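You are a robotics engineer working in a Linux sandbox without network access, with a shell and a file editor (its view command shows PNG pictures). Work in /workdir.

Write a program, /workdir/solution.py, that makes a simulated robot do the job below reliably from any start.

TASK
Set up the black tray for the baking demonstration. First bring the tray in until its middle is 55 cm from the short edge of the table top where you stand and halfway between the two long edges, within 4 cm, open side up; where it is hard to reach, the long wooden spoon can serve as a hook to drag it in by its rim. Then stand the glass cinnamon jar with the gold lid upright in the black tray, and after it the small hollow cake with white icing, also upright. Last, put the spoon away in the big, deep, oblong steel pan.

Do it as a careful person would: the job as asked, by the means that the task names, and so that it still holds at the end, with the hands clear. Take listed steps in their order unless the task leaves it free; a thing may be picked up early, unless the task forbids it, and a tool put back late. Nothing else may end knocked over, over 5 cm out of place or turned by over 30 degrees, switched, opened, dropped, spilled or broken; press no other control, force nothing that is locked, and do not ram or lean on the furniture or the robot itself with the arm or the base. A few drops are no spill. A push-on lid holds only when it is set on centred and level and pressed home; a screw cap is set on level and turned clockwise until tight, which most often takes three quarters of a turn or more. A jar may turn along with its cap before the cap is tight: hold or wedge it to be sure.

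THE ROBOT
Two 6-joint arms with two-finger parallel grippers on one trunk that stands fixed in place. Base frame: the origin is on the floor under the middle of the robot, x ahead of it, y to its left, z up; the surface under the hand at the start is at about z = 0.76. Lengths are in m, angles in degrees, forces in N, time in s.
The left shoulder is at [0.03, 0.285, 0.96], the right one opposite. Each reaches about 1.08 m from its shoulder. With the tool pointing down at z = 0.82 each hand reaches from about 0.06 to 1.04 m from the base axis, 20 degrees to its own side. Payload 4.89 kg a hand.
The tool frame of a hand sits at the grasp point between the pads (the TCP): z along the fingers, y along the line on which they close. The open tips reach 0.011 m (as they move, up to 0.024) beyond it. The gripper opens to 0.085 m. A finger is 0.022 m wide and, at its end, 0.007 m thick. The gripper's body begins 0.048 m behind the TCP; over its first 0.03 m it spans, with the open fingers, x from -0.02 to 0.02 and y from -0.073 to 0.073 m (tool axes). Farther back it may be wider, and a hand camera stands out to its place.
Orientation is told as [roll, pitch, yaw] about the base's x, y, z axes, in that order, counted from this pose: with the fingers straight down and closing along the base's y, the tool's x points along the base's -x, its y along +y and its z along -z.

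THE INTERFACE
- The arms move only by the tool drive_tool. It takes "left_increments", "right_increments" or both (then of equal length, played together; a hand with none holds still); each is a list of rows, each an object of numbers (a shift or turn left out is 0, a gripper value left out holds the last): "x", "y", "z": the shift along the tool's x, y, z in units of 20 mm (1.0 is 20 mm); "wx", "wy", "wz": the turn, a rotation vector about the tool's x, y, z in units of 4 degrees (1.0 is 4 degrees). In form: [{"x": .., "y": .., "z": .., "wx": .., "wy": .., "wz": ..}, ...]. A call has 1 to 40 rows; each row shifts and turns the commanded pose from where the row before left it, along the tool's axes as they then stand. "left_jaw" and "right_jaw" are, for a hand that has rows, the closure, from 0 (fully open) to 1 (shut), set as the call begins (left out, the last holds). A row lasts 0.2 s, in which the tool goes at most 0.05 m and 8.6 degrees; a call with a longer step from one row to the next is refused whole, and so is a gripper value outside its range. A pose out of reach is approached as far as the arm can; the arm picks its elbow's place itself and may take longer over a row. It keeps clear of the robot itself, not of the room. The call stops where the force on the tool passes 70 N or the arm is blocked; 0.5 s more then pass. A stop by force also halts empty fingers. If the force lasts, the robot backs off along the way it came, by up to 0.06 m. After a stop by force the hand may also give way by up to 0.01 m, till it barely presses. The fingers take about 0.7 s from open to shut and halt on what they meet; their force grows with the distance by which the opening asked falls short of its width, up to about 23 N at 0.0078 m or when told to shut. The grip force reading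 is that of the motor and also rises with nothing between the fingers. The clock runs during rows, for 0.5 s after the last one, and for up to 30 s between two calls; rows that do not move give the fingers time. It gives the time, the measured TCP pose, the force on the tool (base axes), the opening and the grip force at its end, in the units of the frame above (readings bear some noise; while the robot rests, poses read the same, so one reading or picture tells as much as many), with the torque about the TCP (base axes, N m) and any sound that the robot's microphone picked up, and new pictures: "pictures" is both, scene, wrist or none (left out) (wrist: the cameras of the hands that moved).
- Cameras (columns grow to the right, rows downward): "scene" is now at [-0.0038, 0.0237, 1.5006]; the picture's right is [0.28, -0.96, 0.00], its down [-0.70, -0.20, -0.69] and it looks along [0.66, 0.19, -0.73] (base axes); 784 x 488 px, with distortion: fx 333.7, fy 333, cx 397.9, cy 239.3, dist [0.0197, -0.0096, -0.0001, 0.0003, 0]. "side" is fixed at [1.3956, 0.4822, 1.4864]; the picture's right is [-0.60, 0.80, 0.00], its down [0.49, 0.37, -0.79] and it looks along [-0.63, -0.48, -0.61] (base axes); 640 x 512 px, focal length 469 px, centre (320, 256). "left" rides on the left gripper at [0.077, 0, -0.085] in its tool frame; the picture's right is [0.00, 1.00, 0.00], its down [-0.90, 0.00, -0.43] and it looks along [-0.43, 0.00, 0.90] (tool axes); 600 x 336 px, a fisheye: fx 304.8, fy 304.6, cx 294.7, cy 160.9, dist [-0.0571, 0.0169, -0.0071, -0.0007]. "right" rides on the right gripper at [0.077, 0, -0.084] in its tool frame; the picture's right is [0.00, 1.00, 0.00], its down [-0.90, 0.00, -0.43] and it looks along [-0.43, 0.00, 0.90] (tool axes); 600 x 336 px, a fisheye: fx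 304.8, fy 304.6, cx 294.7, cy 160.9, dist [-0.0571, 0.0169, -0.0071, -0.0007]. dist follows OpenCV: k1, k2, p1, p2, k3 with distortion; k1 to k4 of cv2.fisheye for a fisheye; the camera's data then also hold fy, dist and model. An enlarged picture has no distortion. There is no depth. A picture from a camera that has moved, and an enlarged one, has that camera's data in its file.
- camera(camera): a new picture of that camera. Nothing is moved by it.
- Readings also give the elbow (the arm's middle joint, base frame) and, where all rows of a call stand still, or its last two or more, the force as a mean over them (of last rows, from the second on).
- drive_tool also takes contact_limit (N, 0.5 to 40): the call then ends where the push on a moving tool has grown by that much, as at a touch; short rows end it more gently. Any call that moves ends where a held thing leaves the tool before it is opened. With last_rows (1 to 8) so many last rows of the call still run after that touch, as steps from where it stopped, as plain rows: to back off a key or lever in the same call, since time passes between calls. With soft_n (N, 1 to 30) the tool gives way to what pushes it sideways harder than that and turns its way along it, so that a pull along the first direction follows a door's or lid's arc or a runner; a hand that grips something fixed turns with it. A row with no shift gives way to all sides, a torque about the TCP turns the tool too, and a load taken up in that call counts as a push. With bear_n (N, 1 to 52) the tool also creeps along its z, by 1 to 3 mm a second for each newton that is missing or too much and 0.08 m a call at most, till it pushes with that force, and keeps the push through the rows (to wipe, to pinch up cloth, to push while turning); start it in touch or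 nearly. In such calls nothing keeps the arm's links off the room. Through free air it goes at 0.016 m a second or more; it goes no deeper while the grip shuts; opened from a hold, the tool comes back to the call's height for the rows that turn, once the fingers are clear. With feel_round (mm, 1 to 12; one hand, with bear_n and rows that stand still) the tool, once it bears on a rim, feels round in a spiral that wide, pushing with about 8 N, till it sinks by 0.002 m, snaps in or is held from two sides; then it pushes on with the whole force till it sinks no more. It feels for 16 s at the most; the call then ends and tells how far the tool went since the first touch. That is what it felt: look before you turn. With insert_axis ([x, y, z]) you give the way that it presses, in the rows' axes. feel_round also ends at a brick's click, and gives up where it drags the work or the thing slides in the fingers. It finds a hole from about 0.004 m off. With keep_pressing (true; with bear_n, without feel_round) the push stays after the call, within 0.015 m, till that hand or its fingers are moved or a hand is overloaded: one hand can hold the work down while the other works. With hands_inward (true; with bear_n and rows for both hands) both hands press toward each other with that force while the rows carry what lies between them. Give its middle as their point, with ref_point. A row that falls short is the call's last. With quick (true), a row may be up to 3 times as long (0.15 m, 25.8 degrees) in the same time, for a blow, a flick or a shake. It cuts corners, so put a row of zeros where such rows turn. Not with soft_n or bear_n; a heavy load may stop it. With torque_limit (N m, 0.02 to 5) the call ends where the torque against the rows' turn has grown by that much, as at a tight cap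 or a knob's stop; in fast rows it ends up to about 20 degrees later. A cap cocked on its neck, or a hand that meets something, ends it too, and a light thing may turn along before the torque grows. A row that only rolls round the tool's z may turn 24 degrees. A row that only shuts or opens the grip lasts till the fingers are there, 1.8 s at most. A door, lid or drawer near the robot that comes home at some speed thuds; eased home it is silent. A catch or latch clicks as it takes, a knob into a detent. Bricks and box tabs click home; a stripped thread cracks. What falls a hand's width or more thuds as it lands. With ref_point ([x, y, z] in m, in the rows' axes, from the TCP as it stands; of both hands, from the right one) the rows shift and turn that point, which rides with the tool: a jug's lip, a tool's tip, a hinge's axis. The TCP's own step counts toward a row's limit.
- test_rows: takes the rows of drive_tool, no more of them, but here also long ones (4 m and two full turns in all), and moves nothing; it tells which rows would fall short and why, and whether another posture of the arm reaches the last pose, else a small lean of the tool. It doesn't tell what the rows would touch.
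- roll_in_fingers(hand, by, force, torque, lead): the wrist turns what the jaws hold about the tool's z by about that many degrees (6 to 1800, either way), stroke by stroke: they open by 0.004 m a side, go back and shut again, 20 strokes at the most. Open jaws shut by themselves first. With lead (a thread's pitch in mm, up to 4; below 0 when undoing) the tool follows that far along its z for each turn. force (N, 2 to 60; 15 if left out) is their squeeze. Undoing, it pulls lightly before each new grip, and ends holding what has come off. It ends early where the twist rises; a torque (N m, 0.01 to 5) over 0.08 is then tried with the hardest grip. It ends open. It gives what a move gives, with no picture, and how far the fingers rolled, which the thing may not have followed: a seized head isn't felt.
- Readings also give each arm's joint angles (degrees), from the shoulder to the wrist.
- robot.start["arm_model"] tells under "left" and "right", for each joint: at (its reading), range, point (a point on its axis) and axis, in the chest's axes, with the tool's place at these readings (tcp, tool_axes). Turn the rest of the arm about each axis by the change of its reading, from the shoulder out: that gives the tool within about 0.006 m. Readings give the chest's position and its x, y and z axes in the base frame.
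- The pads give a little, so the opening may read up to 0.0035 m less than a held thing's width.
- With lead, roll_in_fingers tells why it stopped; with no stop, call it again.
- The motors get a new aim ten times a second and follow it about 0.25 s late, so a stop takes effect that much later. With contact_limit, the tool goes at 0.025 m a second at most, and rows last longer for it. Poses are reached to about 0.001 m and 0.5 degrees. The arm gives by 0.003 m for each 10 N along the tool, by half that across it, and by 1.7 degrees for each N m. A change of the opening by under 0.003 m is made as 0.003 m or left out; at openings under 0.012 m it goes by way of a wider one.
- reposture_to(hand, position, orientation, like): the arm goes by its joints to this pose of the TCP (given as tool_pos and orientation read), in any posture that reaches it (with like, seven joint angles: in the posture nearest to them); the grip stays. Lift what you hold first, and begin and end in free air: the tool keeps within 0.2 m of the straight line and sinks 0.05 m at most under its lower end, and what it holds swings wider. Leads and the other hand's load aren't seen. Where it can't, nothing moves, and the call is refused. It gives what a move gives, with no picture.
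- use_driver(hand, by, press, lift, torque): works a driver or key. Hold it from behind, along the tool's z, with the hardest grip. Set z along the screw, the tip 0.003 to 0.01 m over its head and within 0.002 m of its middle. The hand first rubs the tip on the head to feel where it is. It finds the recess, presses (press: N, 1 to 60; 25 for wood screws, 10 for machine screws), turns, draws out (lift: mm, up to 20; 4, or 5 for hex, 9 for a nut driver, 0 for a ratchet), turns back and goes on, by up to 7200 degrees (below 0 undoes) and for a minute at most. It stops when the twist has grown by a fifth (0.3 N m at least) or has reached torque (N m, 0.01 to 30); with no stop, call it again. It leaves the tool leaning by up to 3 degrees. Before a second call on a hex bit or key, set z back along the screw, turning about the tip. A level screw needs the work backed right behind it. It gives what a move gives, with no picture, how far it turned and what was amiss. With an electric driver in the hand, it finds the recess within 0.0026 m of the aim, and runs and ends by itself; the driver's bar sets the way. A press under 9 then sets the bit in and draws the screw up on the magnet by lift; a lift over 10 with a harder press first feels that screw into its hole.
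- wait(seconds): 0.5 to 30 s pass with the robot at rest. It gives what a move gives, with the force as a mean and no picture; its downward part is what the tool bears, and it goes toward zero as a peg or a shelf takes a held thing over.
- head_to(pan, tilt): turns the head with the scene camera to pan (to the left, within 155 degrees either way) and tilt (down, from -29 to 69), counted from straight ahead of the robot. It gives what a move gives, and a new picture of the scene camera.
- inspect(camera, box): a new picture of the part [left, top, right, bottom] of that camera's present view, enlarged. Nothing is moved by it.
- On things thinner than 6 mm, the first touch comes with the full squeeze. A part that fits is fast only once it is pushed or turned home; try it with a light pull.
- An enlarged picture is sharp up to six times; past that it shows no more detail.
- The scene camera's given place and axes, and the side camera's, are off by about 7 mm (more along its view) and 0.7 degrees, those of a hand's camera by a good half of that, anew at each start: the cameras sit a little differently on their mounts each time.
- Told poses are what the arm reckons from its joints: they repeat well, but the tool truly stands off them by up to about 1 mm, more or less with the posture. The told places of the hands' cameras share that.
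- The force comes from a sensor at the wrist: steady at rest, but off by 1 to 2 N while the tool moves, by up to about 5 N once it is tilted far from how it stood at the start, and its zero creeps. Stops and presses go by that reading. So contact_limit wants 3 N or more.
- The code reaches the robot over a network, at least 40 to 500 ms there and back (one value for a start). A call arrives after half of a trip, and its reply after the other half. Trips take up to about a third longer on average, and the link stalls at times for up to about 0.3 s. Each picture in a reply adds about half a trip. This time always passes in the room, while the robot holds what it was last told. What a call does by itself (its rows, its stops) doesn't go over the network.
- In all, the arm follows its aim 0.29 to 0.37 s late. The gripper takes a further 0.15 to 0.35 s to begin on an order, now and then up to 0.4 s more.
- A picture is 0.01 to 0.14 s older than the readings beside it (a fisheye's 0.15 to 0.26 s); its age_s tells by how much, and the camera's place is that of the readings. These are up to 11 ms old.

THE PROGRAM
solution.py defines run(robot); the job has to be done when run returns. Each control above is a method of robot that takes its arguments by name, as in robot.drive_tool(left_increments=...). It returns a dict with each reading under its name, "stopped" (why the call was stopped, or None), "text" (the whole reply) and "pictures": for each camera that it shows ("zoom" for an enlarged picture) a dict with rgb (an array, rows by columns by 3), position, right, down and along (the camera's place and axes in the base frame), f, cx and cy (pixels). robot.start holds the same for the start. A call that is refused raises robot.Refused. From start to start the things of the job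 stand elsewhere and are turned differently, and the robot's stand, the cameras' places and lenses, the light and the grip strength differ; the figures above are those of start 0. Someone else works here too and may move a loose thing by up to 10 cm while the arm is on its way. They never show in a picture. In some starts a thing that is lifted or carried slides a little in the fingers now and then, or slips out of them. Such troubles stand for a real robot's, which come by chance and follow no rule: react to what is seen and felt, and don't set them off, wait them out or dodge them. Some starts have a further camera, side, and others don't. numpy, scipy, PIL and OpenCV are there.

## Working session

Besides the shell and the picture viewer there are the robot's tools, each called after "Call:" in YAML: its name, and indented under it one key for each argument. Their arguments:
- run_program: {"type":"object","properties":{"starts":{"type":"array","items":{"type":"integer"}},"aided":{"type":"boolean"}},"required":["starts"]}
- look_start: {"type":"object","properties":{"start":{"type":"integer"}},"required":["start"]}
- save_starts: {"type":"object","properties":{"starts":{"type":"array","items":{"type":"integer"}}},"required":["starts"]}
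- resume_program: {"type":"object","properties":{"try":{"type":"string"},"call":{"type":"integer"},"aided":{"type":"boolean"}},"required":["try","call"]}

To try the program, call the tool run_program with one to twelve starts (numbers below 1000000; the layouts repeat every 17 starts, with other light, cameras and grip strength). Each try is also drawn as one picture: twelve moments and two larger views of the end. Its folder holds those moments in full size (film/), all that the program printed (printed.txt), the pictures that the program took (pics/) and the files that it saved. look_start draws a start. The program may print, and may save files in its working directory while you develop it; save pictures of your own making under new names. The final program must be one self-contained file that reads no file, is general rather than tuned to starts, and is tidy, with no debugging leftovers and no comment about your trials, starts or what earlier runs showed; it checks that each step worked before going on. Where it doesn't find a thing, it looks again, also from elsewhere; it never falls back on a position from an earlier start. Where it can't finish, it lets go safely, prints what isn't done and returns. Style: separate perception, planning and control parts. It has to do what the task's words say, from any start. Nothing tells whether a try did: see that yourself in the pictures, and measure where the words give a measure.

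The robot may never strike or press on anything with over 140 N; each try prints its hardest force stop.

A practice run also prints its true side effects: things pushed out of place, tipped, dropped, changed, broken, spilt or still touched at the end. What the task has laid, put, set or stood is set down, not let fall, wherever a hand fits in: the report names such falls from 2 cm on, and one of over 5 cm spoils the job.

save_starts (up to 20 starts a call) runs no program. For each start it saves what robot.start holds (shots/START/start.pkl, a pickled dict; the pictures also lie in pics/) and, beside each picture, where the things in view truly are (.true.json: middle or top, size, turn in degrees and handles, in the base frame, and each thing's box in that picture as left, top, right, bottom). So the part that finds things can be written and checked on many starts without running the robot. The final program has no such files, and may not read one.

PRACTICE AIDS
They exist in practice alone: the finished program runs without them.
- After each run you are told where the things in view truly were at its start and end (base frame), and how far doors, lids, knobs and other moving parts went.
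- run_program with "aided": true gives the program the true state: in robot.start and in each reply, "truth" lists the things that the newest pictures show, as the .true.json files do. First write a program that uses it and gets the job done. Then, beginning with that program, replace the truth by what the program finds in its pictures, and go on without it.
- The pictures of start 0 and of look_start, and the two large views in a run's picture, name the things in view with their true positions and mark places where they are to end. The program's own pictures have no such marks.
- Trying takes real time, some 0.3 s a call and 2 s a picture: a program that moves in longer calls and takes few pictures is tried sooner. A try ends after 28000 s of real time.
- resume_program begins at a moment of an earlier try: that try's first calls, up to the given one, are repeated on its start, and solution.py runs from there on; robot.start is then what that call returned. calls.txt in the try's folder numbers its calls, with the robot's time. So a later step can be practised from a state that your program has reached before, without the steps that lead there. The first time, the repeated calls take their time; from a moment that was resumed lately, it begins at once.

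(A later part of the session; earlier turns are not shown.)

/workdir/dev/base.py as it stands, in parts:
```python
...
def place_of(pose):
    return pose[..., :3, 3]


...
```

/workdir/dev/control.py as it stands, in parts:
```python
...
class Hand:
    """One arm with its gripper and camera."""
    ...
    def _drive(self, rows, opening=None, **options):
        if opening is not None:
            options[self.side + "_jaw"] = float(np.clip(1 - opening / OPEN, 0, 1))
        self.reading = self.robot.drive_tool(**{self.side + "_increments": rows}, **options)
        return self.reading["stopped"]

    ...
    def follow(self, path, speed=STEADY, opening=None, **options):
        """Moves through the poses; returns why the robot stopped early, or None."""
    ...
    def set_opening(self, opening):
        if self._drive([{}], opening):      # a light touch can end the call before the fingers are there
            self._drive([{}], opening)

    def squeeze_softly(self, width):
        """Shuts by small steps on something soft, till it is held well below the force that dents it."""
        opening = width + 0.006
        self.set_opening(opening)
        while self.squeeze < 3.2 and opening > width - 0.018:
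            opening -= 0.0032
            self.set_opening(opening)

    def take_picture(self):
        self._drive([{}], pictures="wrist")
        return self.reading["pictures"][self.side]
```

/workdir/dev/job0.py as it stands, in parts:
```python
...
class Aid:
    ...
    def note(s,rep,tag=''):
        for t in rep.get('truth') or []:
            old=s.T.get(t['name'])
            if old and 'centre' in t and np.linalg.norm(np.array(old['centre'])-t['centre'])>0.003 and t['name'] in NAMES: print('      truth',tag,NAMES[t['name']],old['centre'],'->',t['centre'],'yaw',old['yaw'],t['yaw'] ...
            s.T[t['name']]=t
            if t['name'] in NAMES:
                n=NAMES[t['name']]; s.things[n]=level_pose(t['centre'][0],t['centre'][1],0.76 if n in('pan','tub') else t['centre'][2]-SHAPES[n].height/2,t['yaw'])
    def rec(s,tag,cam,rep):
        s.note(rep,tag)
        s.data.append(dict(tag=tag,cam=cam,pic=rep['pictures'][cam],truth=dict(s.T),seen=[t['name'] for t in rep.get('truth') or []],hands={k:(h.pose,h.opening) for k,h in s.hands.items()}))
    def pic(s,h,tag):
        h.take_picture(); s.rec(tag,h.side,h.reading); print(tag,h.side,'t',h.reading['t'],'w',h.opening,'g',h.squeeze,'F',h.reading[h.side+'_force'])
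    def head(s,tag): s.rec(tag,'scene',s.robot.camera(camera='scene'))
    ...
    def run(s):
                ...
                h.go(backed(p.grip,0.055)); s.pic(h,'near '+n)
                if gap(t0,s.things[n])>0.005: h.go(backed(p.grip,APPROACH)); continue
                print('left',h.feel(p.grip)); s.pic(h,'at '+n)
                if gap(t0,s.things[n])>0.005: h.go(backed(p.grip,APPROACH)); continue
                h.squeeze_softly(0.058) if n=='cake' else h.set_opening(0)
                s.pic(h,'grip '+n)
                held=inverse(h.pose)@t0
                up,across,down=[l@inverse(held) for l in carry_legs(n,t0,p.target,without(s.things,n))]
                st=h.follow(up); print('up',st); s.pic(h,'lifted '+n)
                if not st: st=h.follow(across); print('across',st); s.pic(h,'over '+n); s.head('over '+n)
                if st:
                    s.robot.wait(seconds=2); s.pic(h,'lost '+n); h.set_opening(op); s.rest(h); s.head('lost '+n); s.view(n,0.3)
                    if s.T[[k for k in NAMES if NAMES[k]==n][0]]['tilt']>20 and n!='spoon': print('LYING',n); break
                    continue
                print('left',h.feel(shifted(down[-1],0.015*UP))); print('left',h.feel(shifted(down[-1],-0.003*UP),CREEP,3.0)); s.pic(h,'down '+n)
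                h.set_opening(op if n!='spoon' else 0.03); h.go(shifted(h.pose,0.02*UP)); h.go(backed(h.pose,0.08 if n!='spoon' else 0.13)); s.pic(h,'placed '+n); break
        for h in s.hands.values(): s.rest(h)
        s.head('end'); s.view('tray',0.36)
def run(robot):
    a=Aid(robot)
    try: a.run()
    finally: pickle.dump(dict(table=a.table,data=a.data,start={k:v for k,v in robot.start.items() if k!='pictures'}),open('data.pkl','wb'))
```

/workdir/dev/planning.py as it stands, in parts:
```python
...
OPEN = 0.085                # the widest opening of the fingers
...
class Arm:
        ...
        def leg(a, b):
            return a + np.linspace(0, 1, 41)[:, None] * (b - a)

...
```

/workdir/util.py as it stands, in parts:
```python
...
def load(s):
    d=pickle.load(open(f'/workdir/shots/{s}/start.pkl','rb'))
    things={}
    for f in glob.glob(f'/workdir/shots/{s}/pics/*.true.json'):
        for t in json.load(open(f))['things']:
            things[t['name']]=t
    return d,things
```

```bash
cd /workdir; paste <(sed 's/F \[[^]]*\]//' runs/005_start5/log.txt) <(sed 's/F \[[^]]*\]//;s/^.*t [0-9.]* w/w/' runs/005_start0/log.txt) <(sed 's/F \[[^]]*\]//;s/^.*t [0-9.]* w/w/' runs/005_start3/log.txt)
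```

```text
ask 0.0675 t 8.2 w 0.0683 g 0.1  	w 0.0681 g 0.1  	w 0.0685 g 0.1  
     wait  t 9.7 w 0.0683 g 0.1  	w 0.0681 g 0.0  	w 0.0685 g 0.0  
     wait  t 11.1 w 0.0683 g 0.0  	w 0.0681 g 0.0  	w 0.0685 g 0.1  
ask 0.0643 t 12.9 w 0.0645 g 0.1  	w 0.0639 g 0.1  	w 0.0643 g 0.1  
     wait  t 14.2 w 0.0645 g 0.0  	w 0.0639 g 0.0  	w 0.0643 g 0.1  
     wait  t 15.6 w 0.0645 g 0.1  	w 0.0639 g 0.0  	w 0.0643 g 0.0  
ask 0.0611 t 17.5 w 0.0613 g 0.1  	w 0.0612 g 0.0  	w 0.0611 g 0.0  
     wait  t 18.8 w 0.0613 g 0.2  	w 0.0612 g 0.0  	w 0.0611 g 0.0  
     wait  t 20.4 w 0.0613 g 0.1  	w 0.0612 g 0.1  	w 0.0611 g 0.0  
ask 0.0579 t 22.2 w 0.0564 g 1.1  	w 0.0589 g 0.7  	w 0.0582 g 0.6  
     wait  t 23.5 w 0.0564 g 1.3  	w 0.0589 g 0.8  	w 0.0582 g 1.2  
     wait  t 24.9 w 0.0564 g 0.7  	w 0.0589 g 0.9  	w 0.0582 g 1.0  
ask 0.0547 t 27.1 w 0.0556 g 1.4   the held thing left the tool;	w 0.0557 g 1.3  	w 0.055 g 1.2  
     wait  t 28.4 w 0.0556 g 1.5  	w 0.0557 g 1.9  	w 0.055 g 1.4  
     wait  t 29.8 w 0.0556 g 0.8  	w 0.0557 g 2.3  	w 0.055 g 1.3  
ask 0.0515 t 31.4 w 0.0516 g 3.2  	w 0.0529 g 3.3  	w 0.0528 g 2.5  
     wait  t 32.9 w 0.0516 g 3.3  	w 0.0529 g 2.8  	w 0.0528 g 2.6  
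     wait  t 34.4 w 0.0516 g 4.0  	w 0.0529 g 3.5  	w 0.0528 g 2.2  
ask 0.0483 t 36.0 w 0.0497 g 5.4  	w 0.0499 g 4.4  	w 0.0506 g 4.2  
     wait  t 37.3 w 0.0497 g 5.7  	w 0.0499 g 4.6  	w 0.0506 g 4.9  
     wait  t 38.7 w 0.0497 g 6.2  	w 0.0499 g 4.4  	w 0.0499 g 4.8  
ask 0.0451 t 40.1 w 0.0473 g 8.5  	w 0.0481 g 6.6  	w 0.0477 g 7.6  
     wait  t 41.4 w 0.0473 g 8.7  	w 0.0481 g 7.8  	w 0.0477 g 7.6  
     wait  t 42.8 w 0.0473 g 8.6  	w 0.0483 g 6.9  	w 0.0477 g 7.1  
up t 44.7 w 0.0467 g 7.1  	w 0.0481 g 6.0  	w 0.0474 g 6.3  
     wait  t 46.6 w 0.0467 g 7.5  	w 0.0481 g 6.0  	w 0.0474 g 6.6  
     wait  t 48.5 w 0.0467 g 8.2  	w 0.0481 g 6.5  	w 0.0474 g 6.8  
     wait  t 50.4 w 0.0467 g 7.3  	w 0.0481 g 6.1  	w 0.0474 g 6.7  
down t 52.4 w 0.0467 g 8.0  	w 0.0483 g 7.1  	w 0.0474 g 7.3  
```

```bash
cd /workdir; cat > dev/proxy.py <<'E'

class Proxy:
    """Development only: logs every call."""
    def __init__(s,robot):
        s._r=robot; s.start=robot.start; s.Refused=robot.Refused; s.f=open('log.txt','w'); s.n=0; s.last=robot.start
    def __getattr__(s,name):
        fn=getattr(s._r,name)
        def call(**k):
            rep=fn(**k); s.n+=1; s.last=rep
            side='left' if 'left_increments' in k else 'right' if 'right_increments' in k else None
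            args={a:(len(b) if 'incr' in a else round(b,3) if isinstance(b,float) else b) for a,b in k.items()}
            txt=f"  [{s.n}] {name} {args} t={rep.get('t')}"
            if side: txt+=f" p={rep[side+'_tool_pos']} w={rep[side+'_gripper_width']} g={rep[side+'_grasp_force']} F={rep[side+'_force']}"
            if rep.get('stopped'): txt+=' STOP '+rep['stopped'][:90]
            extra=[l for l in rep['text'].split('\n') if not l.startswith(('left','right','t:','chest','head','stopped')) and name=='drive_tool']
            print(txt.replace("_increments","").replace("'",""),*extra,file=s.f,flush=True)
            return rep
        return call
E
cat > dev/e4.py <<'E'
def run(robot):
    side='right'; s0=pickle.loads(pickle.dumps({k:v for k,v in robot.start.items() if k!='pictures'}))
    print([k for k in s0 if 'arm' in k or 'chest' in k])
    robot=Proxy(robot); h=Hand.__new__(Hand); h.robot=robot; h.side=side; h.reading=robot.start
    h.squeeze_softly(0.058); h.take_picture()
    for k in range(3): h._drive([{}]*3)
    h.set_opening(OPEN)
E
cat dev/base.py dev/planning.py dev/control.py dev/aid0.py dev/proxy.py dev/e4.py > solution.py
```

```text
(no output)
```

Call:
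resume_program:
  try: "004_start5"
  call: 58

```text
start 5: the program ran to its end; ended at 151 s after 10 calls; force stops 0; side effects: none; picture: runs/006_start5/film.png
truly, at the start (base frame, m): black tray middle [0.996, -0.38, 0.791], turned -26.0 degrees; skirted table top top [1.092, -0.527, 0.76], turned 135.0 degrees; sealed cinnamon jar middle [0.542, -0.367, 0.807], turned -116.0 degrees; mini iced cake middle [0.924, -0.746, 0.802], turned -91.0 degrees; wooden spoon middle [0.797, -0.02, 0.768], turned -135.0 degrees; deep steel pan middle [0.474, -0.092, 0.814], turned -135.0 degrees; steel tray middle [0.474, -0.092, 0.78], turned -135.0 degrees
truly, at the end (base frame, m): black tray middle [0.846, -0.28, 0.791], turned -41.0 degrees; skirted table top top [1.092, -0.527, 0.76], turned 135.0 degrees; sealed cinnamon jar middle [0.8, -0.24, 0.813], turned -146.0 degrees; mini iced cake middle [0.925, -0.745, 0.802], turned -91.0 degrees; wooden spoon middle [0.797, -0.02, 0.768], turned -135.0 degrees; deep steel pan middle [0.474, -0.092, 0.814], turned -135.0 degrees; baking mat middle [1.011, -0.474, 0.761], its own corners [[1.434, -0.526, 0.761], [0.929, -0.056, 0.761], [0.588, -0.421, 0.761], [1.093, -0.892, 0.761]], 100% lying open; paper cup middle [1.294, -0.757, 0.81], turned -125.0 degrees
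['chest position', 'chest axes', 'arm_model']
```

Call:
resume_program:
  try: "004_start3"
  call: 60

```text
start 3: the program ran to its end; ended at 145 s after 9 calls; force stops 0; side effects: none; picture: runs/007_start3/film.png
truly, at the start (base frame, m): black tray middle [0.958, 0.094, 0.791], turned 159.0 degrees; skirted table top top [1.145, 0.1, 0.76], turned 180.0 degrees; sealed cinnamon jar middle [0.653, -0.152, 0.807], turned 45.0 degrees; mini iced cake middle [1.109, -0.181, 0.802], turned -69.0 degrees; wooden spoon middle [0.578, 0.25, 0.768], turned -90.0 degrees; deep steel pan middle [0.4, -0.03, 0.814], turned -90.0 degrees; lidded tub lid middle [0.485, 0.35, 0.824], turned -175.0 degrees; lidded tub middle [0.485, 0.35, 0.793], turned -175.0 degrees; steel tray middle [0.4, -0.03, 0.78], turned -90.0 degrees
truly, at the end (base frame, m): black tray middle [0.799, 0.103, 0.791], turned 159.0 degrees; skirted table top top [1.145, 0.1, 0.76], turned 180.0 degrees; sealed cinnamon jar middle [0.855, 0.082, 0.813], turned 84.0 degrees; mini iced cake middle [1.11, -0.181, 0.802], turned -70.0 degrees; wooden spoon middle [0.578, 0.25, 0.768], turned -90.0 degrees; deep steel pan middle [0.4, -0.03, 0.814], turned -90.0 degrees; baking mat middle [1.05, 0.08, 0.761], its own corners [[1.386, 0.341, 0.761], [0.697, 0.318, 0.761], [0.714, -0.182, 0.761], [1.403, -0.158, 0.761]], 100% lying open; lidded tub lid middle [0.485, 0.35, 0.824], turned -175.0 degrees; lidded tub middle [0.485, 0.35, 0.793], turned -175.0 degrees; paper cup middle [1.45, 0.079, 0.81], turned -80.0 degrees
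['chest position', 'chest axes', 'arm_model']
```

```bash
cd /workdir; ls runs; cat runs/006*/log.txt runs/007*/log.txt | cut -c1-220
```

```text
002_start0
003_start0
004_start1
004_start3
004_start5
005_start0
005_start3
005_start5
006_start5
007_start3
  [1] drive_tool {right: 1, right_jaw: 0.247} t=135.8 p=[0.9237, -0.7459, 0.8167] w=0.064 g=0.0 F=[1.7, 0.2, 0.8]
  [2] drive_tool {right: 1, right_jaw: 0.285} t=137.6 p=[0.9237, -0.7459, 0.8167] w=0.0613 g=0.0 F=[1.4, 0.3, 0.7]
  [3] drive_tool {right: 1, right_jaw: 0.322} t=139.4 p=[0.9236, -0.7459, 0.8171] w=0.0564 g=1.0 F=[1.6, 0.1, 1.6]
  [4] drive_tool {right: 1, right_jaw: 0.36} t=141.1 p=[0.9235, -0.7459, 0.817] w=0.054 g=2.5 F=[1.4, 0.1, 3.0]
  [5] drive_tool {right: 1, right_jaw: 0.398} t=142.7 p=[0.9241, -0.7459, 0.8172] w=0.0521 g=3.6 F=[1.3, -0.2, 1.7]
  [6] drive_tool {right: 1, pictures: wrist} t=143.9 p=[0.9242, -0.7459, 0.8172] w=0.0521 g=3.0 F=[1.4, -0.2, 1.4]
  [7] drive_tool {right: 3} t=145.7 p=[0.9242, -0.7459, 0.8172] w=0.0521 g=2.9 F=[1.7, -0.1, 1.4]
  [8] drive_tool {right: 3} t=147.3 p=[0.9242, -0.7459, 0.8172] w=0.0521 g=3.4 F=[1.6, -0.4, 1.6]
  [9] drive_tool {right: 3} t=148.9 p=[0.9242, -0.7459, 0.8172] w=0.0521 g=3.6 F=[1.6, -0.2, 1.6]
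  [10] drive_tool {right: 1, right_jaw: 0.0} t=150.7 p=[0.9244, -0.746, 0.8163] w=0.0848 g=0.0 F=[2.5, 0.0, 0.7]
  [1] drive_tool {right: 1, right_jaw: 0.247} t=133.8 p=[1.1023, -0.1851, 0.816] w=0.0643 g=0.0 F=[-4.1, -0.7, -1.6]
  [2] drive_tool {right: 1, right_jaw: 0.285} t=135.4 p=[1.1023, -0.1851, 0.816] w=0.0611 g=0.1 F=[-4.1, -0.8, -1.5]
  [3] drive_tool {right: 1, right_jaw: 0.322} t=137.1 p=[1.1021, -0.185, 0.8161] w=0.0579 g=0.9 F=[-4.3, -0.8, -1.5]
  [4] drive_tool {right: 1, right_jaw: 0.36} t=138.1 p=[1.1021, -0.185, 0.8164] w=0.0538 g=7.8 F=[-4.6, -0.6, -1.2]
  [5] drive_tool {right: 1, pictures: wrist} t=139.0 p=[1.1021, -0.1851, 0.8162] w=0.0643 g=0.1 F=[-4.3, -0.8, -1.6] STOP stopped in row 1 (right hand): the held thing left the tool; the commanded pose is now the
  [6] drive_tool {right: 3} t=140.4 p=[1.102, -0.185, 0.8164] w=0.055 g=1.1 F=[-4.7, -0.6, -0.9]
  [7] drive_tool {right: 3} t=141.8 p=[1.102, -0.185, 0.8164] w=0.055 g=1.3 F=[-4.5, -0.6, -0.8]
  [8] drive_tool {right: 3} t=143.2 p=[1.102, -0.185, 0.8164] w=0.055 g=1.2 F=[-4.6, -0.5, -0.7]
  [9] drive_tool {right: 1, right_jaw: 0.0} t=144.8 p=[1.102, -0.185, 0.8164] w=0.0848 g=0.1 F=[-4.4, -1.0, -1.4]
```

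```bash
cd /workdir; python3 - <<'E'
s=open('dev/control.py').read()
a=s.index('    def squeeze_softly'); b=s.index('    def take_picture')
s=s[:a]+'''    def squeeze_softly(self, width):
        """Shuts by small steps on something soft, to a hold well below the force that dents it."""
        for squash in (-0.006, 0.001, 0.0045, 0.008):
            self.set_opening(width - squash)

'''+s[b:]
open('dev/control.py','w').write(s)
s=open('dev/job0.py').read()
s=s.replace('''                st=h.follow(up); print('up',st); s.pic(h,'lifted '+n)
                if not st: st=h.follow(across); print('across',st); s.pic(h,'over '+n); s.head('over '+n)
''','''                def leg(path):
                    for k in range(4):
                        i=np.argmin(np.linalg.norm(place_of(path)-place_of(h.pose),axis=1))
                        st=h.follow(path[min(i+1,len(path)-1):])
                        if st: s.pic(h,'stop '+n); h._drive([{}]*4)
                        if h.opening<0.005 or h.squeeze<1.0: return 'lost'
                        if not st: return None
                st=leg(up); print('up',st); s.pic(h,'lifted '+n)
                if not st: st=leg(across); print('across',st); s.pic(h,'over '+n); s.head('over '+n)
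''')
s=s.replace('''    a=Aid(robot)
''','''    robot=Proxy(robot)
    import builtins,functools
    globals()['print']=functools.partial(builtins.print,file=robot.f,flush=True)
    a=Aid(robot)
''').replace("def rec(s,tag,cam,rep):\n        s.note(rep,tag)","def rec(s,tag,cam,rep):\n        s.note(rep,tag); rep['pictures'][cam]=dict(rep['pictures'][cam])")
open('dev/job0.py','w').write(s)
E
cat dev/base.py dev/planning.py dev/control.py dev/proxy.py dev/job0.py > solution.py; df -h /workdir | tail -1
```

```text
/dev/vda        252G  1.7G   80G   3% /
```

Call:
run_program:
  starts: [24,25,27,29,31,33]
  aided: true

```text
start 24: the program ran to its end; ended at 239 s after 106 calls; force stops 0; side effects: none; picture: runs/008_start24/film.png
truly, at the start (base frame, m): black tray middle [1.086, 0.218, 0.791], turned 44.0 degrees; skirted table top top [1.145, 0.2, 0.76], turned 180.0 degrees; sealed cinnamon jar middle [0.645, -0.086, 0.807], turned 43.0 degrees; mini iced cake middle [1.023, -0.079, 0.802], turned -40.0 degrees; wooden spoon middle [0.578, 0.35, 0.768], turned -90.0 degrees; deep steel pan middle [0.4, 0.07, 0.814], turned -90.0 degrees; lidded tub lid middle [0.485, 0.45, 0.824], turned -175.0 degrees; lidded tub middle [0.485, 0.45, 0.793], turned -175.0 degrees
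truly, at the end (base frame, m): black tray middle [0.796, 0.2, 0.791], turned 44.0 degrees; skirted table top top [1.145, 0.2, 0.76], turned 180.0 degrees; sealed cinnamon jar middle [0.752, 0.159, 0.813], turned 44.0 degrees; mini iced cake middle [0.854, 0.257, 0.808], turned -31.0 degrees; wooden spoon middle [0.4, 0.07, 0.776], turned -126.0 degrees; deep steel pan middle [0.4, 0.07, 0.814], turned -90.0 degrees; baking mat middle [1.05, 0.18, 0.761], its own corners [[1.386, 0.441, 0.761], [0.697, 0.418, 0.761], [0.714, -0.082, 0.761], [1.403, -0.058, 0.761]], 100% lying open

start 25: the program ran to its end; ended at 208 s after 104 calls; force stops 0; side effects: none; picture: runs/008_start25/film.png
truly, at the start (base frame, m): black tray middle [1.013, -0.03, 0.791], turned -109.0 degrees; skirted table top top [1.145, -0.1, 0.76], turned -180.0 degrees; sealed cinnamon jar middle [0.66, -0.344, 0.807], turned -95.0 degrees; mini iced cake middle [1.015, -0.373, 0.802], turned -29.0 degrees; wooden spoon middle [0.578, 0.05, 0.768], turned -90.0 degrees; deep steel pan middle [0.4, -0.23, 0.814], turned -90.0 degrees; lidded tub lid middle [0.485, 0.15, 0.824], turned -175.0 degrees; lidded tub middle [0.485, 0.15, 0.793], turned -175.0 degrees; steel tray middle [0.4, -0.23, 0.78], turned -90.0 degrees
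truly, at the end (base frame, m): black tray middle [0.797, -0.099, 0.791], turned -109.0 degrees; skirted table top top [1.145, -0.1, 0.76], turned -180.0 degrees; sealed cinnamon jar middle [0.778, -0.157, 0.813], turned -49.0 degrees; mini iced cake middle [0.817, -0.042, 0.808], turned 10.0 degrees; wooden spoon middle [0.399, -0.229, 0.776], turned -125.0 degrees; deep steel pan middle [0.4, -0.23, 0.814], turned -90.0 degrees; baking mat middle [1.05, -0.12, 0.761], its own corners [[1.386, 0.142, 0.761], [0.696, 0.118, 0.761], [0.714, -0.382, 0.761], [1.404, -0.358, 0.761]], 100% lying open

start 27: the program ran to its end; ended at 273 s after 108 calls; force stops 0; side effects: none; picture: runs/008_start27/film.png
truly, at the start (base frame, m): black tray middle [0.996, 0.02, 0.791], turned -169.0 degrees; skirted table top top [1.145, 0.0, 0.76], turned 180.0 degrees; sealed cinnamon jar middle [0.8, -0.237, 0.809], turned 163.0 degrees; mini iced cake middle [1.068, -0.289, 0.802], turned -59.0 degrees; wooden spoon middle [0.578, 0.15, 0.768], turned -90.0 degrees; deep steel pan middle [0.4, -0.13, 0.814], turned -90.0 degrees; lidded tub lid middle [0.485, 0.25, 0.824], turned -175.0 degrees; lidded tub middle [0.485, 0.25, 0.793], turned -175.0 degrees; steel tray middle [0.4, -0.13, 0.78], turned -90.0 degrees
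truly, at the end (base frame, m): black tray middle [0.797, -0.001, 0.791], turned -169.0 degrees; skirted table top top [1.145, 0.0, 0.76], turned 180.0 degrees; sealed cinnamon jar middle [0.737, -0.014, 0.813], turned -169.0 degrees; mini iced cake middle [0.875, 0.015, 0.808], turned -22.0 degrees; wooden spoon middle [0.4, -0.13, 0.776], turned -125.0 degrees; deep steel pan middle [0.4, -0.13, 0.814], turned -90.0 degrees; baking mat middle [1.05, -0.02, 0.761], its own corners [[1.386, 0.241, 0.761], [0.697, 0.217, 0.761], [0.714, -0.282, 0.761], [1.403, -0.258, 0.761]], 100% lying open; lidded tub lid middle [0.485, 0.25, 0.824], turned -175.0 degrees; lidded tub middle [0.485, 0.25, 0.793], turned -175.0 degrees

start 29: the program ran to its end; ended at 208 s after 104 calls; force stops 0; side effects: none; picture: runs/008_start29/film.png
truly, at the start (base frame, m): black tray middle [0.964, -0.058, 0.791], turned 96.0 degrees; skirted table top top [1.195, -0.05, 0.76], turned 180.0 degrees; sealed cinnamon jar middle [0.693, -0.3, 0.807], turned 163.0 degrees; mini iced cake middle [1.099, -0.351, 0.802], turned -20.0 degrees; wooden spoon middle [0.628, 0.1, 0.768], turned -90.0 degrees; deep steel pan middle [0.45, -0.18, 0.814], turned -90.0 degrees; steel tray middle [0.45, -0.18, 0.78], turned -90.0 degrees; lidded tub lid middle [0.535, 0.2, 0.824], turned -175.0 degrees; lidded tub middle [0.535, 0.2, 0.793], turned -175.0 degrees
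truly, at the end (base frame, m): black tray middle [0.848, -0.052, 0.791], turned 96.0 degrees; skirted table top top [1.195, -0.05, 0.76], turned 180.0 degrees; sealed cinnamon jar middle [0.853, -0.112, 0.813], turned -145.0 degrees; mini iced cake middle [0.842, 0.029, 0.808], turned 22.0 degrees; wooden spoon middle [0.449, -0.18, 0.776], turned -126.0 degrees; deep steel pan middle [0.449, -0.18, 0.814], turned -90.0 degrees; baking mat middle [1.1, -0.07, 0.761], its own corners [[1.436, 0.191, 0.761], [0.747, 0.167, 0.761], [0.765, -0.331, 0.761], [1.453, -0.308, 0.761]], 100% lying open; lidded tub lid middle [0.535, 0.2, 0.824], turned -175.0 degrees

start 31: the program ran to its end; ended at 216 s after 106 calls; force stops 0; side effects: none; picture: runs/008_start31/film.png
truly, at the start (base frame, m): black tray middle [1.037, -0.261, 0.791], turned 93.0 degrees; skirted table top top [1.163, -0.456, 0.76], turned 135.0 degrees; sealed cinnamon jar middle [0.576, -0.272, 0.807], turned -47.0 degrees; mini iced cake middle [1.025, -0.593, 0.802], turned -70.0 degrees; wooden spoon middle [0.868, 0.051, 0.768], turned -135.0 degrees; deep steel pan middle [0.544, -0.021, 0.814], turned -135.0 degrees; steel tray middle [0.544, -0.021, 0.78], turned -135.0 degrees; lidded tub lid middle [0.873, 0.187, 0.824], turned 140.0 degrees; lidded tub middle [0.873, 0.187, 0.793], turned 140.0 degrees
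truly, at the end (base frame, m): black tray middle [0.915, -0.209, 0.791], turned 109.0 degrees; skirted table top top [1.163, -0.456, 0.76], turned 135.0 degrees; sealed cinnamon jar middle [0.897, -0.153, 0.813], turned -115.0 degrees; mini iced cake middle [0.968, -0.255, 0.808], turned -29.0 degrees; wooden spoon middle [0.544, -0.021, 0.776], turned -99.0 degrees; deep steel pan middle [0.545, -0.021, 0.814], turned -135.0 degrees; baking mat middle [1.082, -0.403, 0.761], its own corners [[1.505, -0.456, 0.761], [1.0, 0.015, 0.761], [0.659, -0.351, 0.761], [1.163, -0.821, 0.761]], 100% lying open

start 33: the program ran to its end; ended at 241 s after 125 calls; force stops 0; side effects: none; picture: runs/008_start33/film.png
truly, at the start (base frame, m): black tray middle [0.989, 0.09, 0.791], turned 93.0 degrees; skirted table top top [1.145, 0.0, 0.76], turned 180.0 degrees; sealed cinnamon jar middle [0.596, -0.275, 0.807], turned 29.0 degrees; mini iced cake middle [0.926, -0.228, 0.802], turned -36.0 degrees; wooden spoon middle [0.578, 0.15, 0.768], turned -90.0 degrees; deep steel pan middle [0.4, -0.13, 0.814], turned -90.0 degrees; lidded tub lid middle [0.485, 0.25, 0.824], turned -175.0 degrees; lidded tub middle [0.485, 0.25, 0.793], turned -175.0 degrees
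truly, at the end (base frame, m): black tray middle [0.797, 0.0, 0.791], turned 93.0 degrees; skirted table top top [1.145, 0.0, 0.76], turned 180.0 degrees; sealed cinnamon jar middle [0.8, -0.059, 0.813], turned 33.0 degrees; mini iced cake middle [0.794, 0.06, 0.808], turned 4.0 degrees; wooden spoon middle [0.4, -0.13, 0.776], turned -125.0 degrees; deep steel pan middle [0.4, -0.13, 0.814], turned -90.0 degrees; baking mat middle [1.05, -0.02, 0.761], its own corners [[1.386, 0.241, 0.761], [0.697, 0.218, 0.761], [0.714, -0.282, 0.761], [1.403, -0.258, 0.761]], 100% lying open; lidded tub lid middle [0.485, 0.25, 0.824], turned -175.0 degrees
```

```bash
cd /workdir; for d in runs/008*; do echo == $d; grep -h "STOP\|lost\|LYING\|NO PLAN\|grip cake\|truth \(pre\|near\|at\|view\|stop\|end\|placed\|grip\|survey\|head\)" $d/log.txt | grep -v "changed by as much" | cut -c1-200; done
```

```text
== runs/008_start24
grip cake right t 148.1 w 0.0508 g 4.2 F [-1.8, -0.2, 1.5]
== runs/008_start25
grip cake right t 123.4 w 0.0512 g 4.8 F [-0.4, -0.1, 3.4]
== runs/008_start27
  [63] drive_tool {right: 1, right_jaw: 0.371} t=162.3 p=[1.0682, -0.2884, 0.8176] w=0.054 g=2.5 F=[0.2, -0.5, 1.6] STOP stopped in row 1 (right hand): the held thing left the tool; the commanded pose
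  [65] drive_tool {right: 1, right_jaw: 0.412} t=165.7 p=[1.068, -0.2887, 0.8176] w=0.0505 g=1.8 F=[0.4, -0.2, 1.1] STOP stopped in row 1 (right hand): the held thing left the tool; the commanded pose
grip cake right t 168.7 w 0.0505 g 2.3 F [0.1, -0.2, 1.1]
== runs/008_start29
grip cake right t 125.6 w 0.0508 g 2.7 F [-0.2, 0.3, 1.0]
== runs/008_start31
  [61] drive_tool {right: 1, right_jaw: 0.371} t=124.9 p=[1.0253, -0.5929, 0.8174] w=0.0595 g=2.2 F=[0.8, -0.3, 1.4] STOP stopped in row 1 (right hand): the held thing left the tool; the commanded pos
  [63] drive_tool {right: 1, right_jaw: 0.412} t=128.0 p=[1.0248, -0.5928, 0.8173] w=0.0577 g=2.0 F=[0.5, 0.0, 1.0] STOP stopped in row 1 (right hand): the held thing left the tool; the commanded pose
grip cake right t 130.7 w 0.0504 g 2.7 F [0.7, -1.0, 2.0]
== runs/008_start33
grip cake right t 131.5 w 0.0515 g 3.2 F [0.5, 0.2, 1.0]
  [91] drive_tool {left: 7} t=180.1 p=[0.5774, 0.138, 0.8904] w=0.0 g=18.4 F=[-0.4, 0.2, -0.6] STOP stopped in row 6 (left hand): the held thing left the tool; the commanded pose is now the 
      truth stop spoon spoon [0.578, 0.15, 0.768] -> [0.581, 0.155, 0.768] yaw -90.0 -90.0 tilt 13
up lost
lost spoon left t 187.0 w 0.0 g 18.5 F [-0.2, 0.0, -0.8]
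```

```bash
cd /workdir; grep -A12 "^at cake" runs/008_start31/log.txt | cut -c1-150;  grep -A10 "^at cake" runs/008_start27/log.txt | cut -c1-150; grep -B3 -A8 "STOP.*left the tool" runs/008_start33/log.txt | cut -c1-170; grep -h "^dragged tray\|truth \(over\|lifted\|down\) \(cake\|spoon\)" runs/008*/log.txt | cut -c1-130 | grep -v "tilt [012]$"
```

```text
at cake right t 120.3 w 0.0851 g 0.1 F [0.4, -0.3, 1.5]
  [59] drive_tool {right: 1, right_jaw: 0.247} t=121.8 p=[1.0254, -0.5928, 0.8175] w=0.0644 g=0.0 F=[0.6, -0.5, 1.6]
  [60] drive_tool {right: 1, right_jaw: 0.329} t=123.0 p=[1.0254, -0.5928, 0.8176] w=0.057 g=0.5 F=[0.5, 0.0, 1.9]
  [61] drive_tool {right: 1, right_jaw: 0.371} t=124.9 p=[1.0253, -0.5929, 0.8174] w=0.0595 g=2.2 F=[0.8, -0.3, 1.4] STOP stopped in row 1 (right hand
  [62] drive_tool {right: 1, right_jaw: 0.371} t=125.9 p=[1.0252, -0.593, 0.8177] w=0.0542 g=1.5 F=[0.3, -0.5, 2.2]
  [63] drive_tool {right: 1, right_jaw: 0.412} t=128.0 p=[1.0248, -0.5928, 0.8173] w=0.0577 g=2.0 F=[0.5, 0.0, 1.0] STOP stopped in row 1 (right hand)
  [64] drive_tool {right: 1, right_jaw: 0.412} t=129.7 p=[1.0246, -0.5931, 0.8178] w=0.0504 g=2.5 F=[0.8, -0.8, 2.0]
  [65] drive_tool {right: 1, pictures: wrist} t=130.7 p=[1.0247, -0.5931, 0.8178] w=0.0504 g=2.7 F=[0.7, -1.0, 2.0]
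grip cake right t 130.7 w 0.0504 g 2.7 F [0.7, -1.0, 2.0]
  [66] drive_tool {right: 5} t=132.6 p=[1.0248, -0.5931, 0.9025] w=0.0504 g=2.4 F=[0.8, -0.9, 0.6]
up None
  [67] drive_tool {right: 1, pictures: wrist} t=133.6 p=[1.0248, -0.593, 0.9024] w=0.0504 g=2.4 F=[0.7, -0.8, 0.3]
      truth lifted cake cake [1.026, -0.594, 0.803] -> [1.026, -0.593, 0.888] yaw -72.0 -72.0 tilt 1
at cake right t 156.2 w 0.0848 g 0.0 F [-0.8, -0.5, 1.0]
  [61] drive_tool {right: 1, right_jaw: 0.247} t=158.5 p=[1.0686, -0.289, 0.8175] w=0.064 g=0.0 F=[-0.9, -0.6, 1.1]
  [62] drive_tool {right: 1, right_jaw: 0.329} t=160.1 p=[1.0685, -0.2889, 0.8176] w=0.0573 g=1.1 F=[-0.7, -0.9, 1.2]
  [63] drive_tool {right: 1, right_jaw: 0.371} t=162.3 p=[1.0682, -0.2884, 0.8176] w=0.054 g=2.5 F=[0.2, -0.5, 1.6] STOP stopped in row 1 (right hand)
  [64] drive_tool {right: 1, right_jaw: 0.371} t=163.6 p=[1.0682, -0.2884, 0.8177] w=0.0535 g=1.0 F=[0.3, -0.6, 2.0]
  [65] drive_tool {right: 1, right_jaw: 0.412} t=165.7 p=[1.068, -0.2887, 0.8176] w=0.0505 g=1.8 F=[0.4, -0.2, 1.1] STOP stopped in row 1 (right hand)
  [66] drive_tool {right: 1, right_jaw: 0.412} t=167.2 p=[1.068, -0.2887, 0.8177] w=0.0505 g=1.5 F=[0.3, -0.2, 1.1]
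  [67] drive_tool {right: 1, pictures: wrist} t=168.7 p=[1.068, -0.2887, 0.8177] w=0.0505 g=2.3 F=[0.1, -0.2, 1.1]
grip cake right t 168.7 w 0.0505 g 2.3 F [0.1, -0.2, 1.1]
  [68] drive_tool {right: 5} t=171.1 p=[1.0683, -0.2887, 0.9025] w=0.0505 g=1.5 F=[0.3, -0.7, 0.0]
up None
  [89] drive_tool {left: 1, left_jaw: 1.0} t=177.5 p=[0.5781, 0.1376, 0.7858] w=0.0112 g=21.9 F=[-0.2, -0.3, -0.3]
  [90] drive_tool {left: 1, pictures: wrist} t=178.4 p=[0.5782, 0.1376, 0.7858] w=0.0112 g=23.0 F=[0.1, 0.2, -0.5]
grip spoon left t 178.4 w 0.0112 g 23.0 F [0.1, 0.2, -0.5]
  [91] drive_tool {left: 7} t=180.1 p=[0.5774, 0.138, 0.8904] w=0.0 g=18.4 F=[-0.4, 0.2, -0.6] STOP stopped in row 6 (left hand): the held thing left the tool; the comman
  [92] drive_tool {left: 1, pictures: wrist} t=181.0 p=[0.5776, 0.138, 0.8903] w=0.0 g=18.9 F=[0.0, 0.4, -0.1]
      truth stop spoon spoon [0.578, 0.15, 0.768] -> [0.581, 0.155, 0.768] yaw -90.0 -90.0 tilt 13
stop spoon left t 181.0 w 0.0 g 18.9 F [0.0, 0.4, -0.1]
  [93] drive_tool {left: 4} t=182.6 p=[0.5776, 0.138, 0.8902] w=0.0 g=18.3 F=[-0.2, 0.2, -0.5]
up lost
  [94] drive_tool {left: 1, pictures: wrist} t=183.5 p=[0.5776, 0.138, 0.8902] w=0.0 g=18.6 F=[-0.4, -0.2, -0.2]
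lifted spoon left t 183.5 w 0.0 g 18.6 F [-0.4, -0.2, -0.2]
  [95] wait {seconds: 2} t=186.1
dragged tray left t 76.3 w 0.004 g 38.6 F [1.6, -0.6, -1.3]
      truth down spoon spoon [0.4, 0.07, 0.892] -> [0.4, 0.07, 0.776] yaw -126.0 -126.0 tilt 6
dragged tray right t 64.2 w 0.004 g 38.4 F [0.3, 0.3, -0.4]
      truth down spoon spoon [0.399, -0.229, 0.894] -> [0.399, -0.229, 0.776] yaw -125.0 -125.0 tilt 6
dragged tray right t 87.6 w 0.004 g 41.8 F [1.7, 0.6, -1.6]
dragged tray right t 63.2 w 0.004 g 31.1 F [0.4, 0.2, -1.2]
      truth down spoon spoon [0.45, -0.18, 0.892] -> [0.45, -0.18, 0.776] yaw -125.0 -126.0 tilt 4
dragged tray right t 64.5 w 0.0038 g 16.8 F [0.8, 0.3, -1.4]
      truth over spoon spoon [0.868, 0.052, 0.892] -> [0.544, -0.02, 0.892] yaw -135.0 -100.0 tilt 3
      truth down spoon spoon [0.544, -0.02, 0.892] -> [0.544, -0.021, 0.776] yaw -100.0 -99.0 tilt 3
dragged tray left t 66.9 w 0.0039 g 19.8 F [0.4, -0.4, -1.1]
      truth lifted spoon spoon [0.581, 0.155, 0.768] -> [0.579, 0.155, 0.893] yaw -90.0 -90.0 tilt 13
      truth over spoon spoon [0.579, 0.155, 0.893] -> [0.4, -0.129, 0.893] yaw -90.0 -125.0 tilt 12
      truth down spoon spoon [0.4, -0.129, 0.893] -> [0.4, -0.13, 0.776] yaw -125.0 -125.0 tilt 12
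```

```bash
cd /workdir; cat > dev/ds.py <<'E'
import pickle,glob,cv2,numpy as np
def runs(pat='0*'):
    for f in sorted(glob.glob(f'/workdir/runs/{pat}/data.pkl')):
        yield f.split('/')[-2],pickle.load(open(f,'rb'))
def sheet(ims,cols,path='/tmp/a.png',scale=1):
    h=max(i.shape[0] for i in ims); w=max(i.shape[1] for i in ims)
    ims=[np.pad(i,((0,h-i.shape[0]),(0,w-i.shape[1]),(0,0))) for i in ims]
    while len(ims)%cols: ims.append(np.zeros_like(ims[0]))
    g=np.vstack([np.hstack(ims[i:i+cols]) for i in range(0,len(ims),cols)])
    if scale!=1: g=cv2.resize(g,None,fx=scale,fy=scale,interpolation=cv2.INTER_AREA)
    cv2.imwrite(path,g[:,:,::-1])
E
python3 -c "
import sys; sys.path.insert(0,'dev')
from ds import *
ims=[]
for n,D in runs('008*3[13]'):
    ims+=[d['pic']['rgb'] for d in D['data'] if d['tag'] in('survey','view pan','pre cake','near jar')][:9]
sheet(ims,3,scale=0.8)
"
```

```text
(no output)
```

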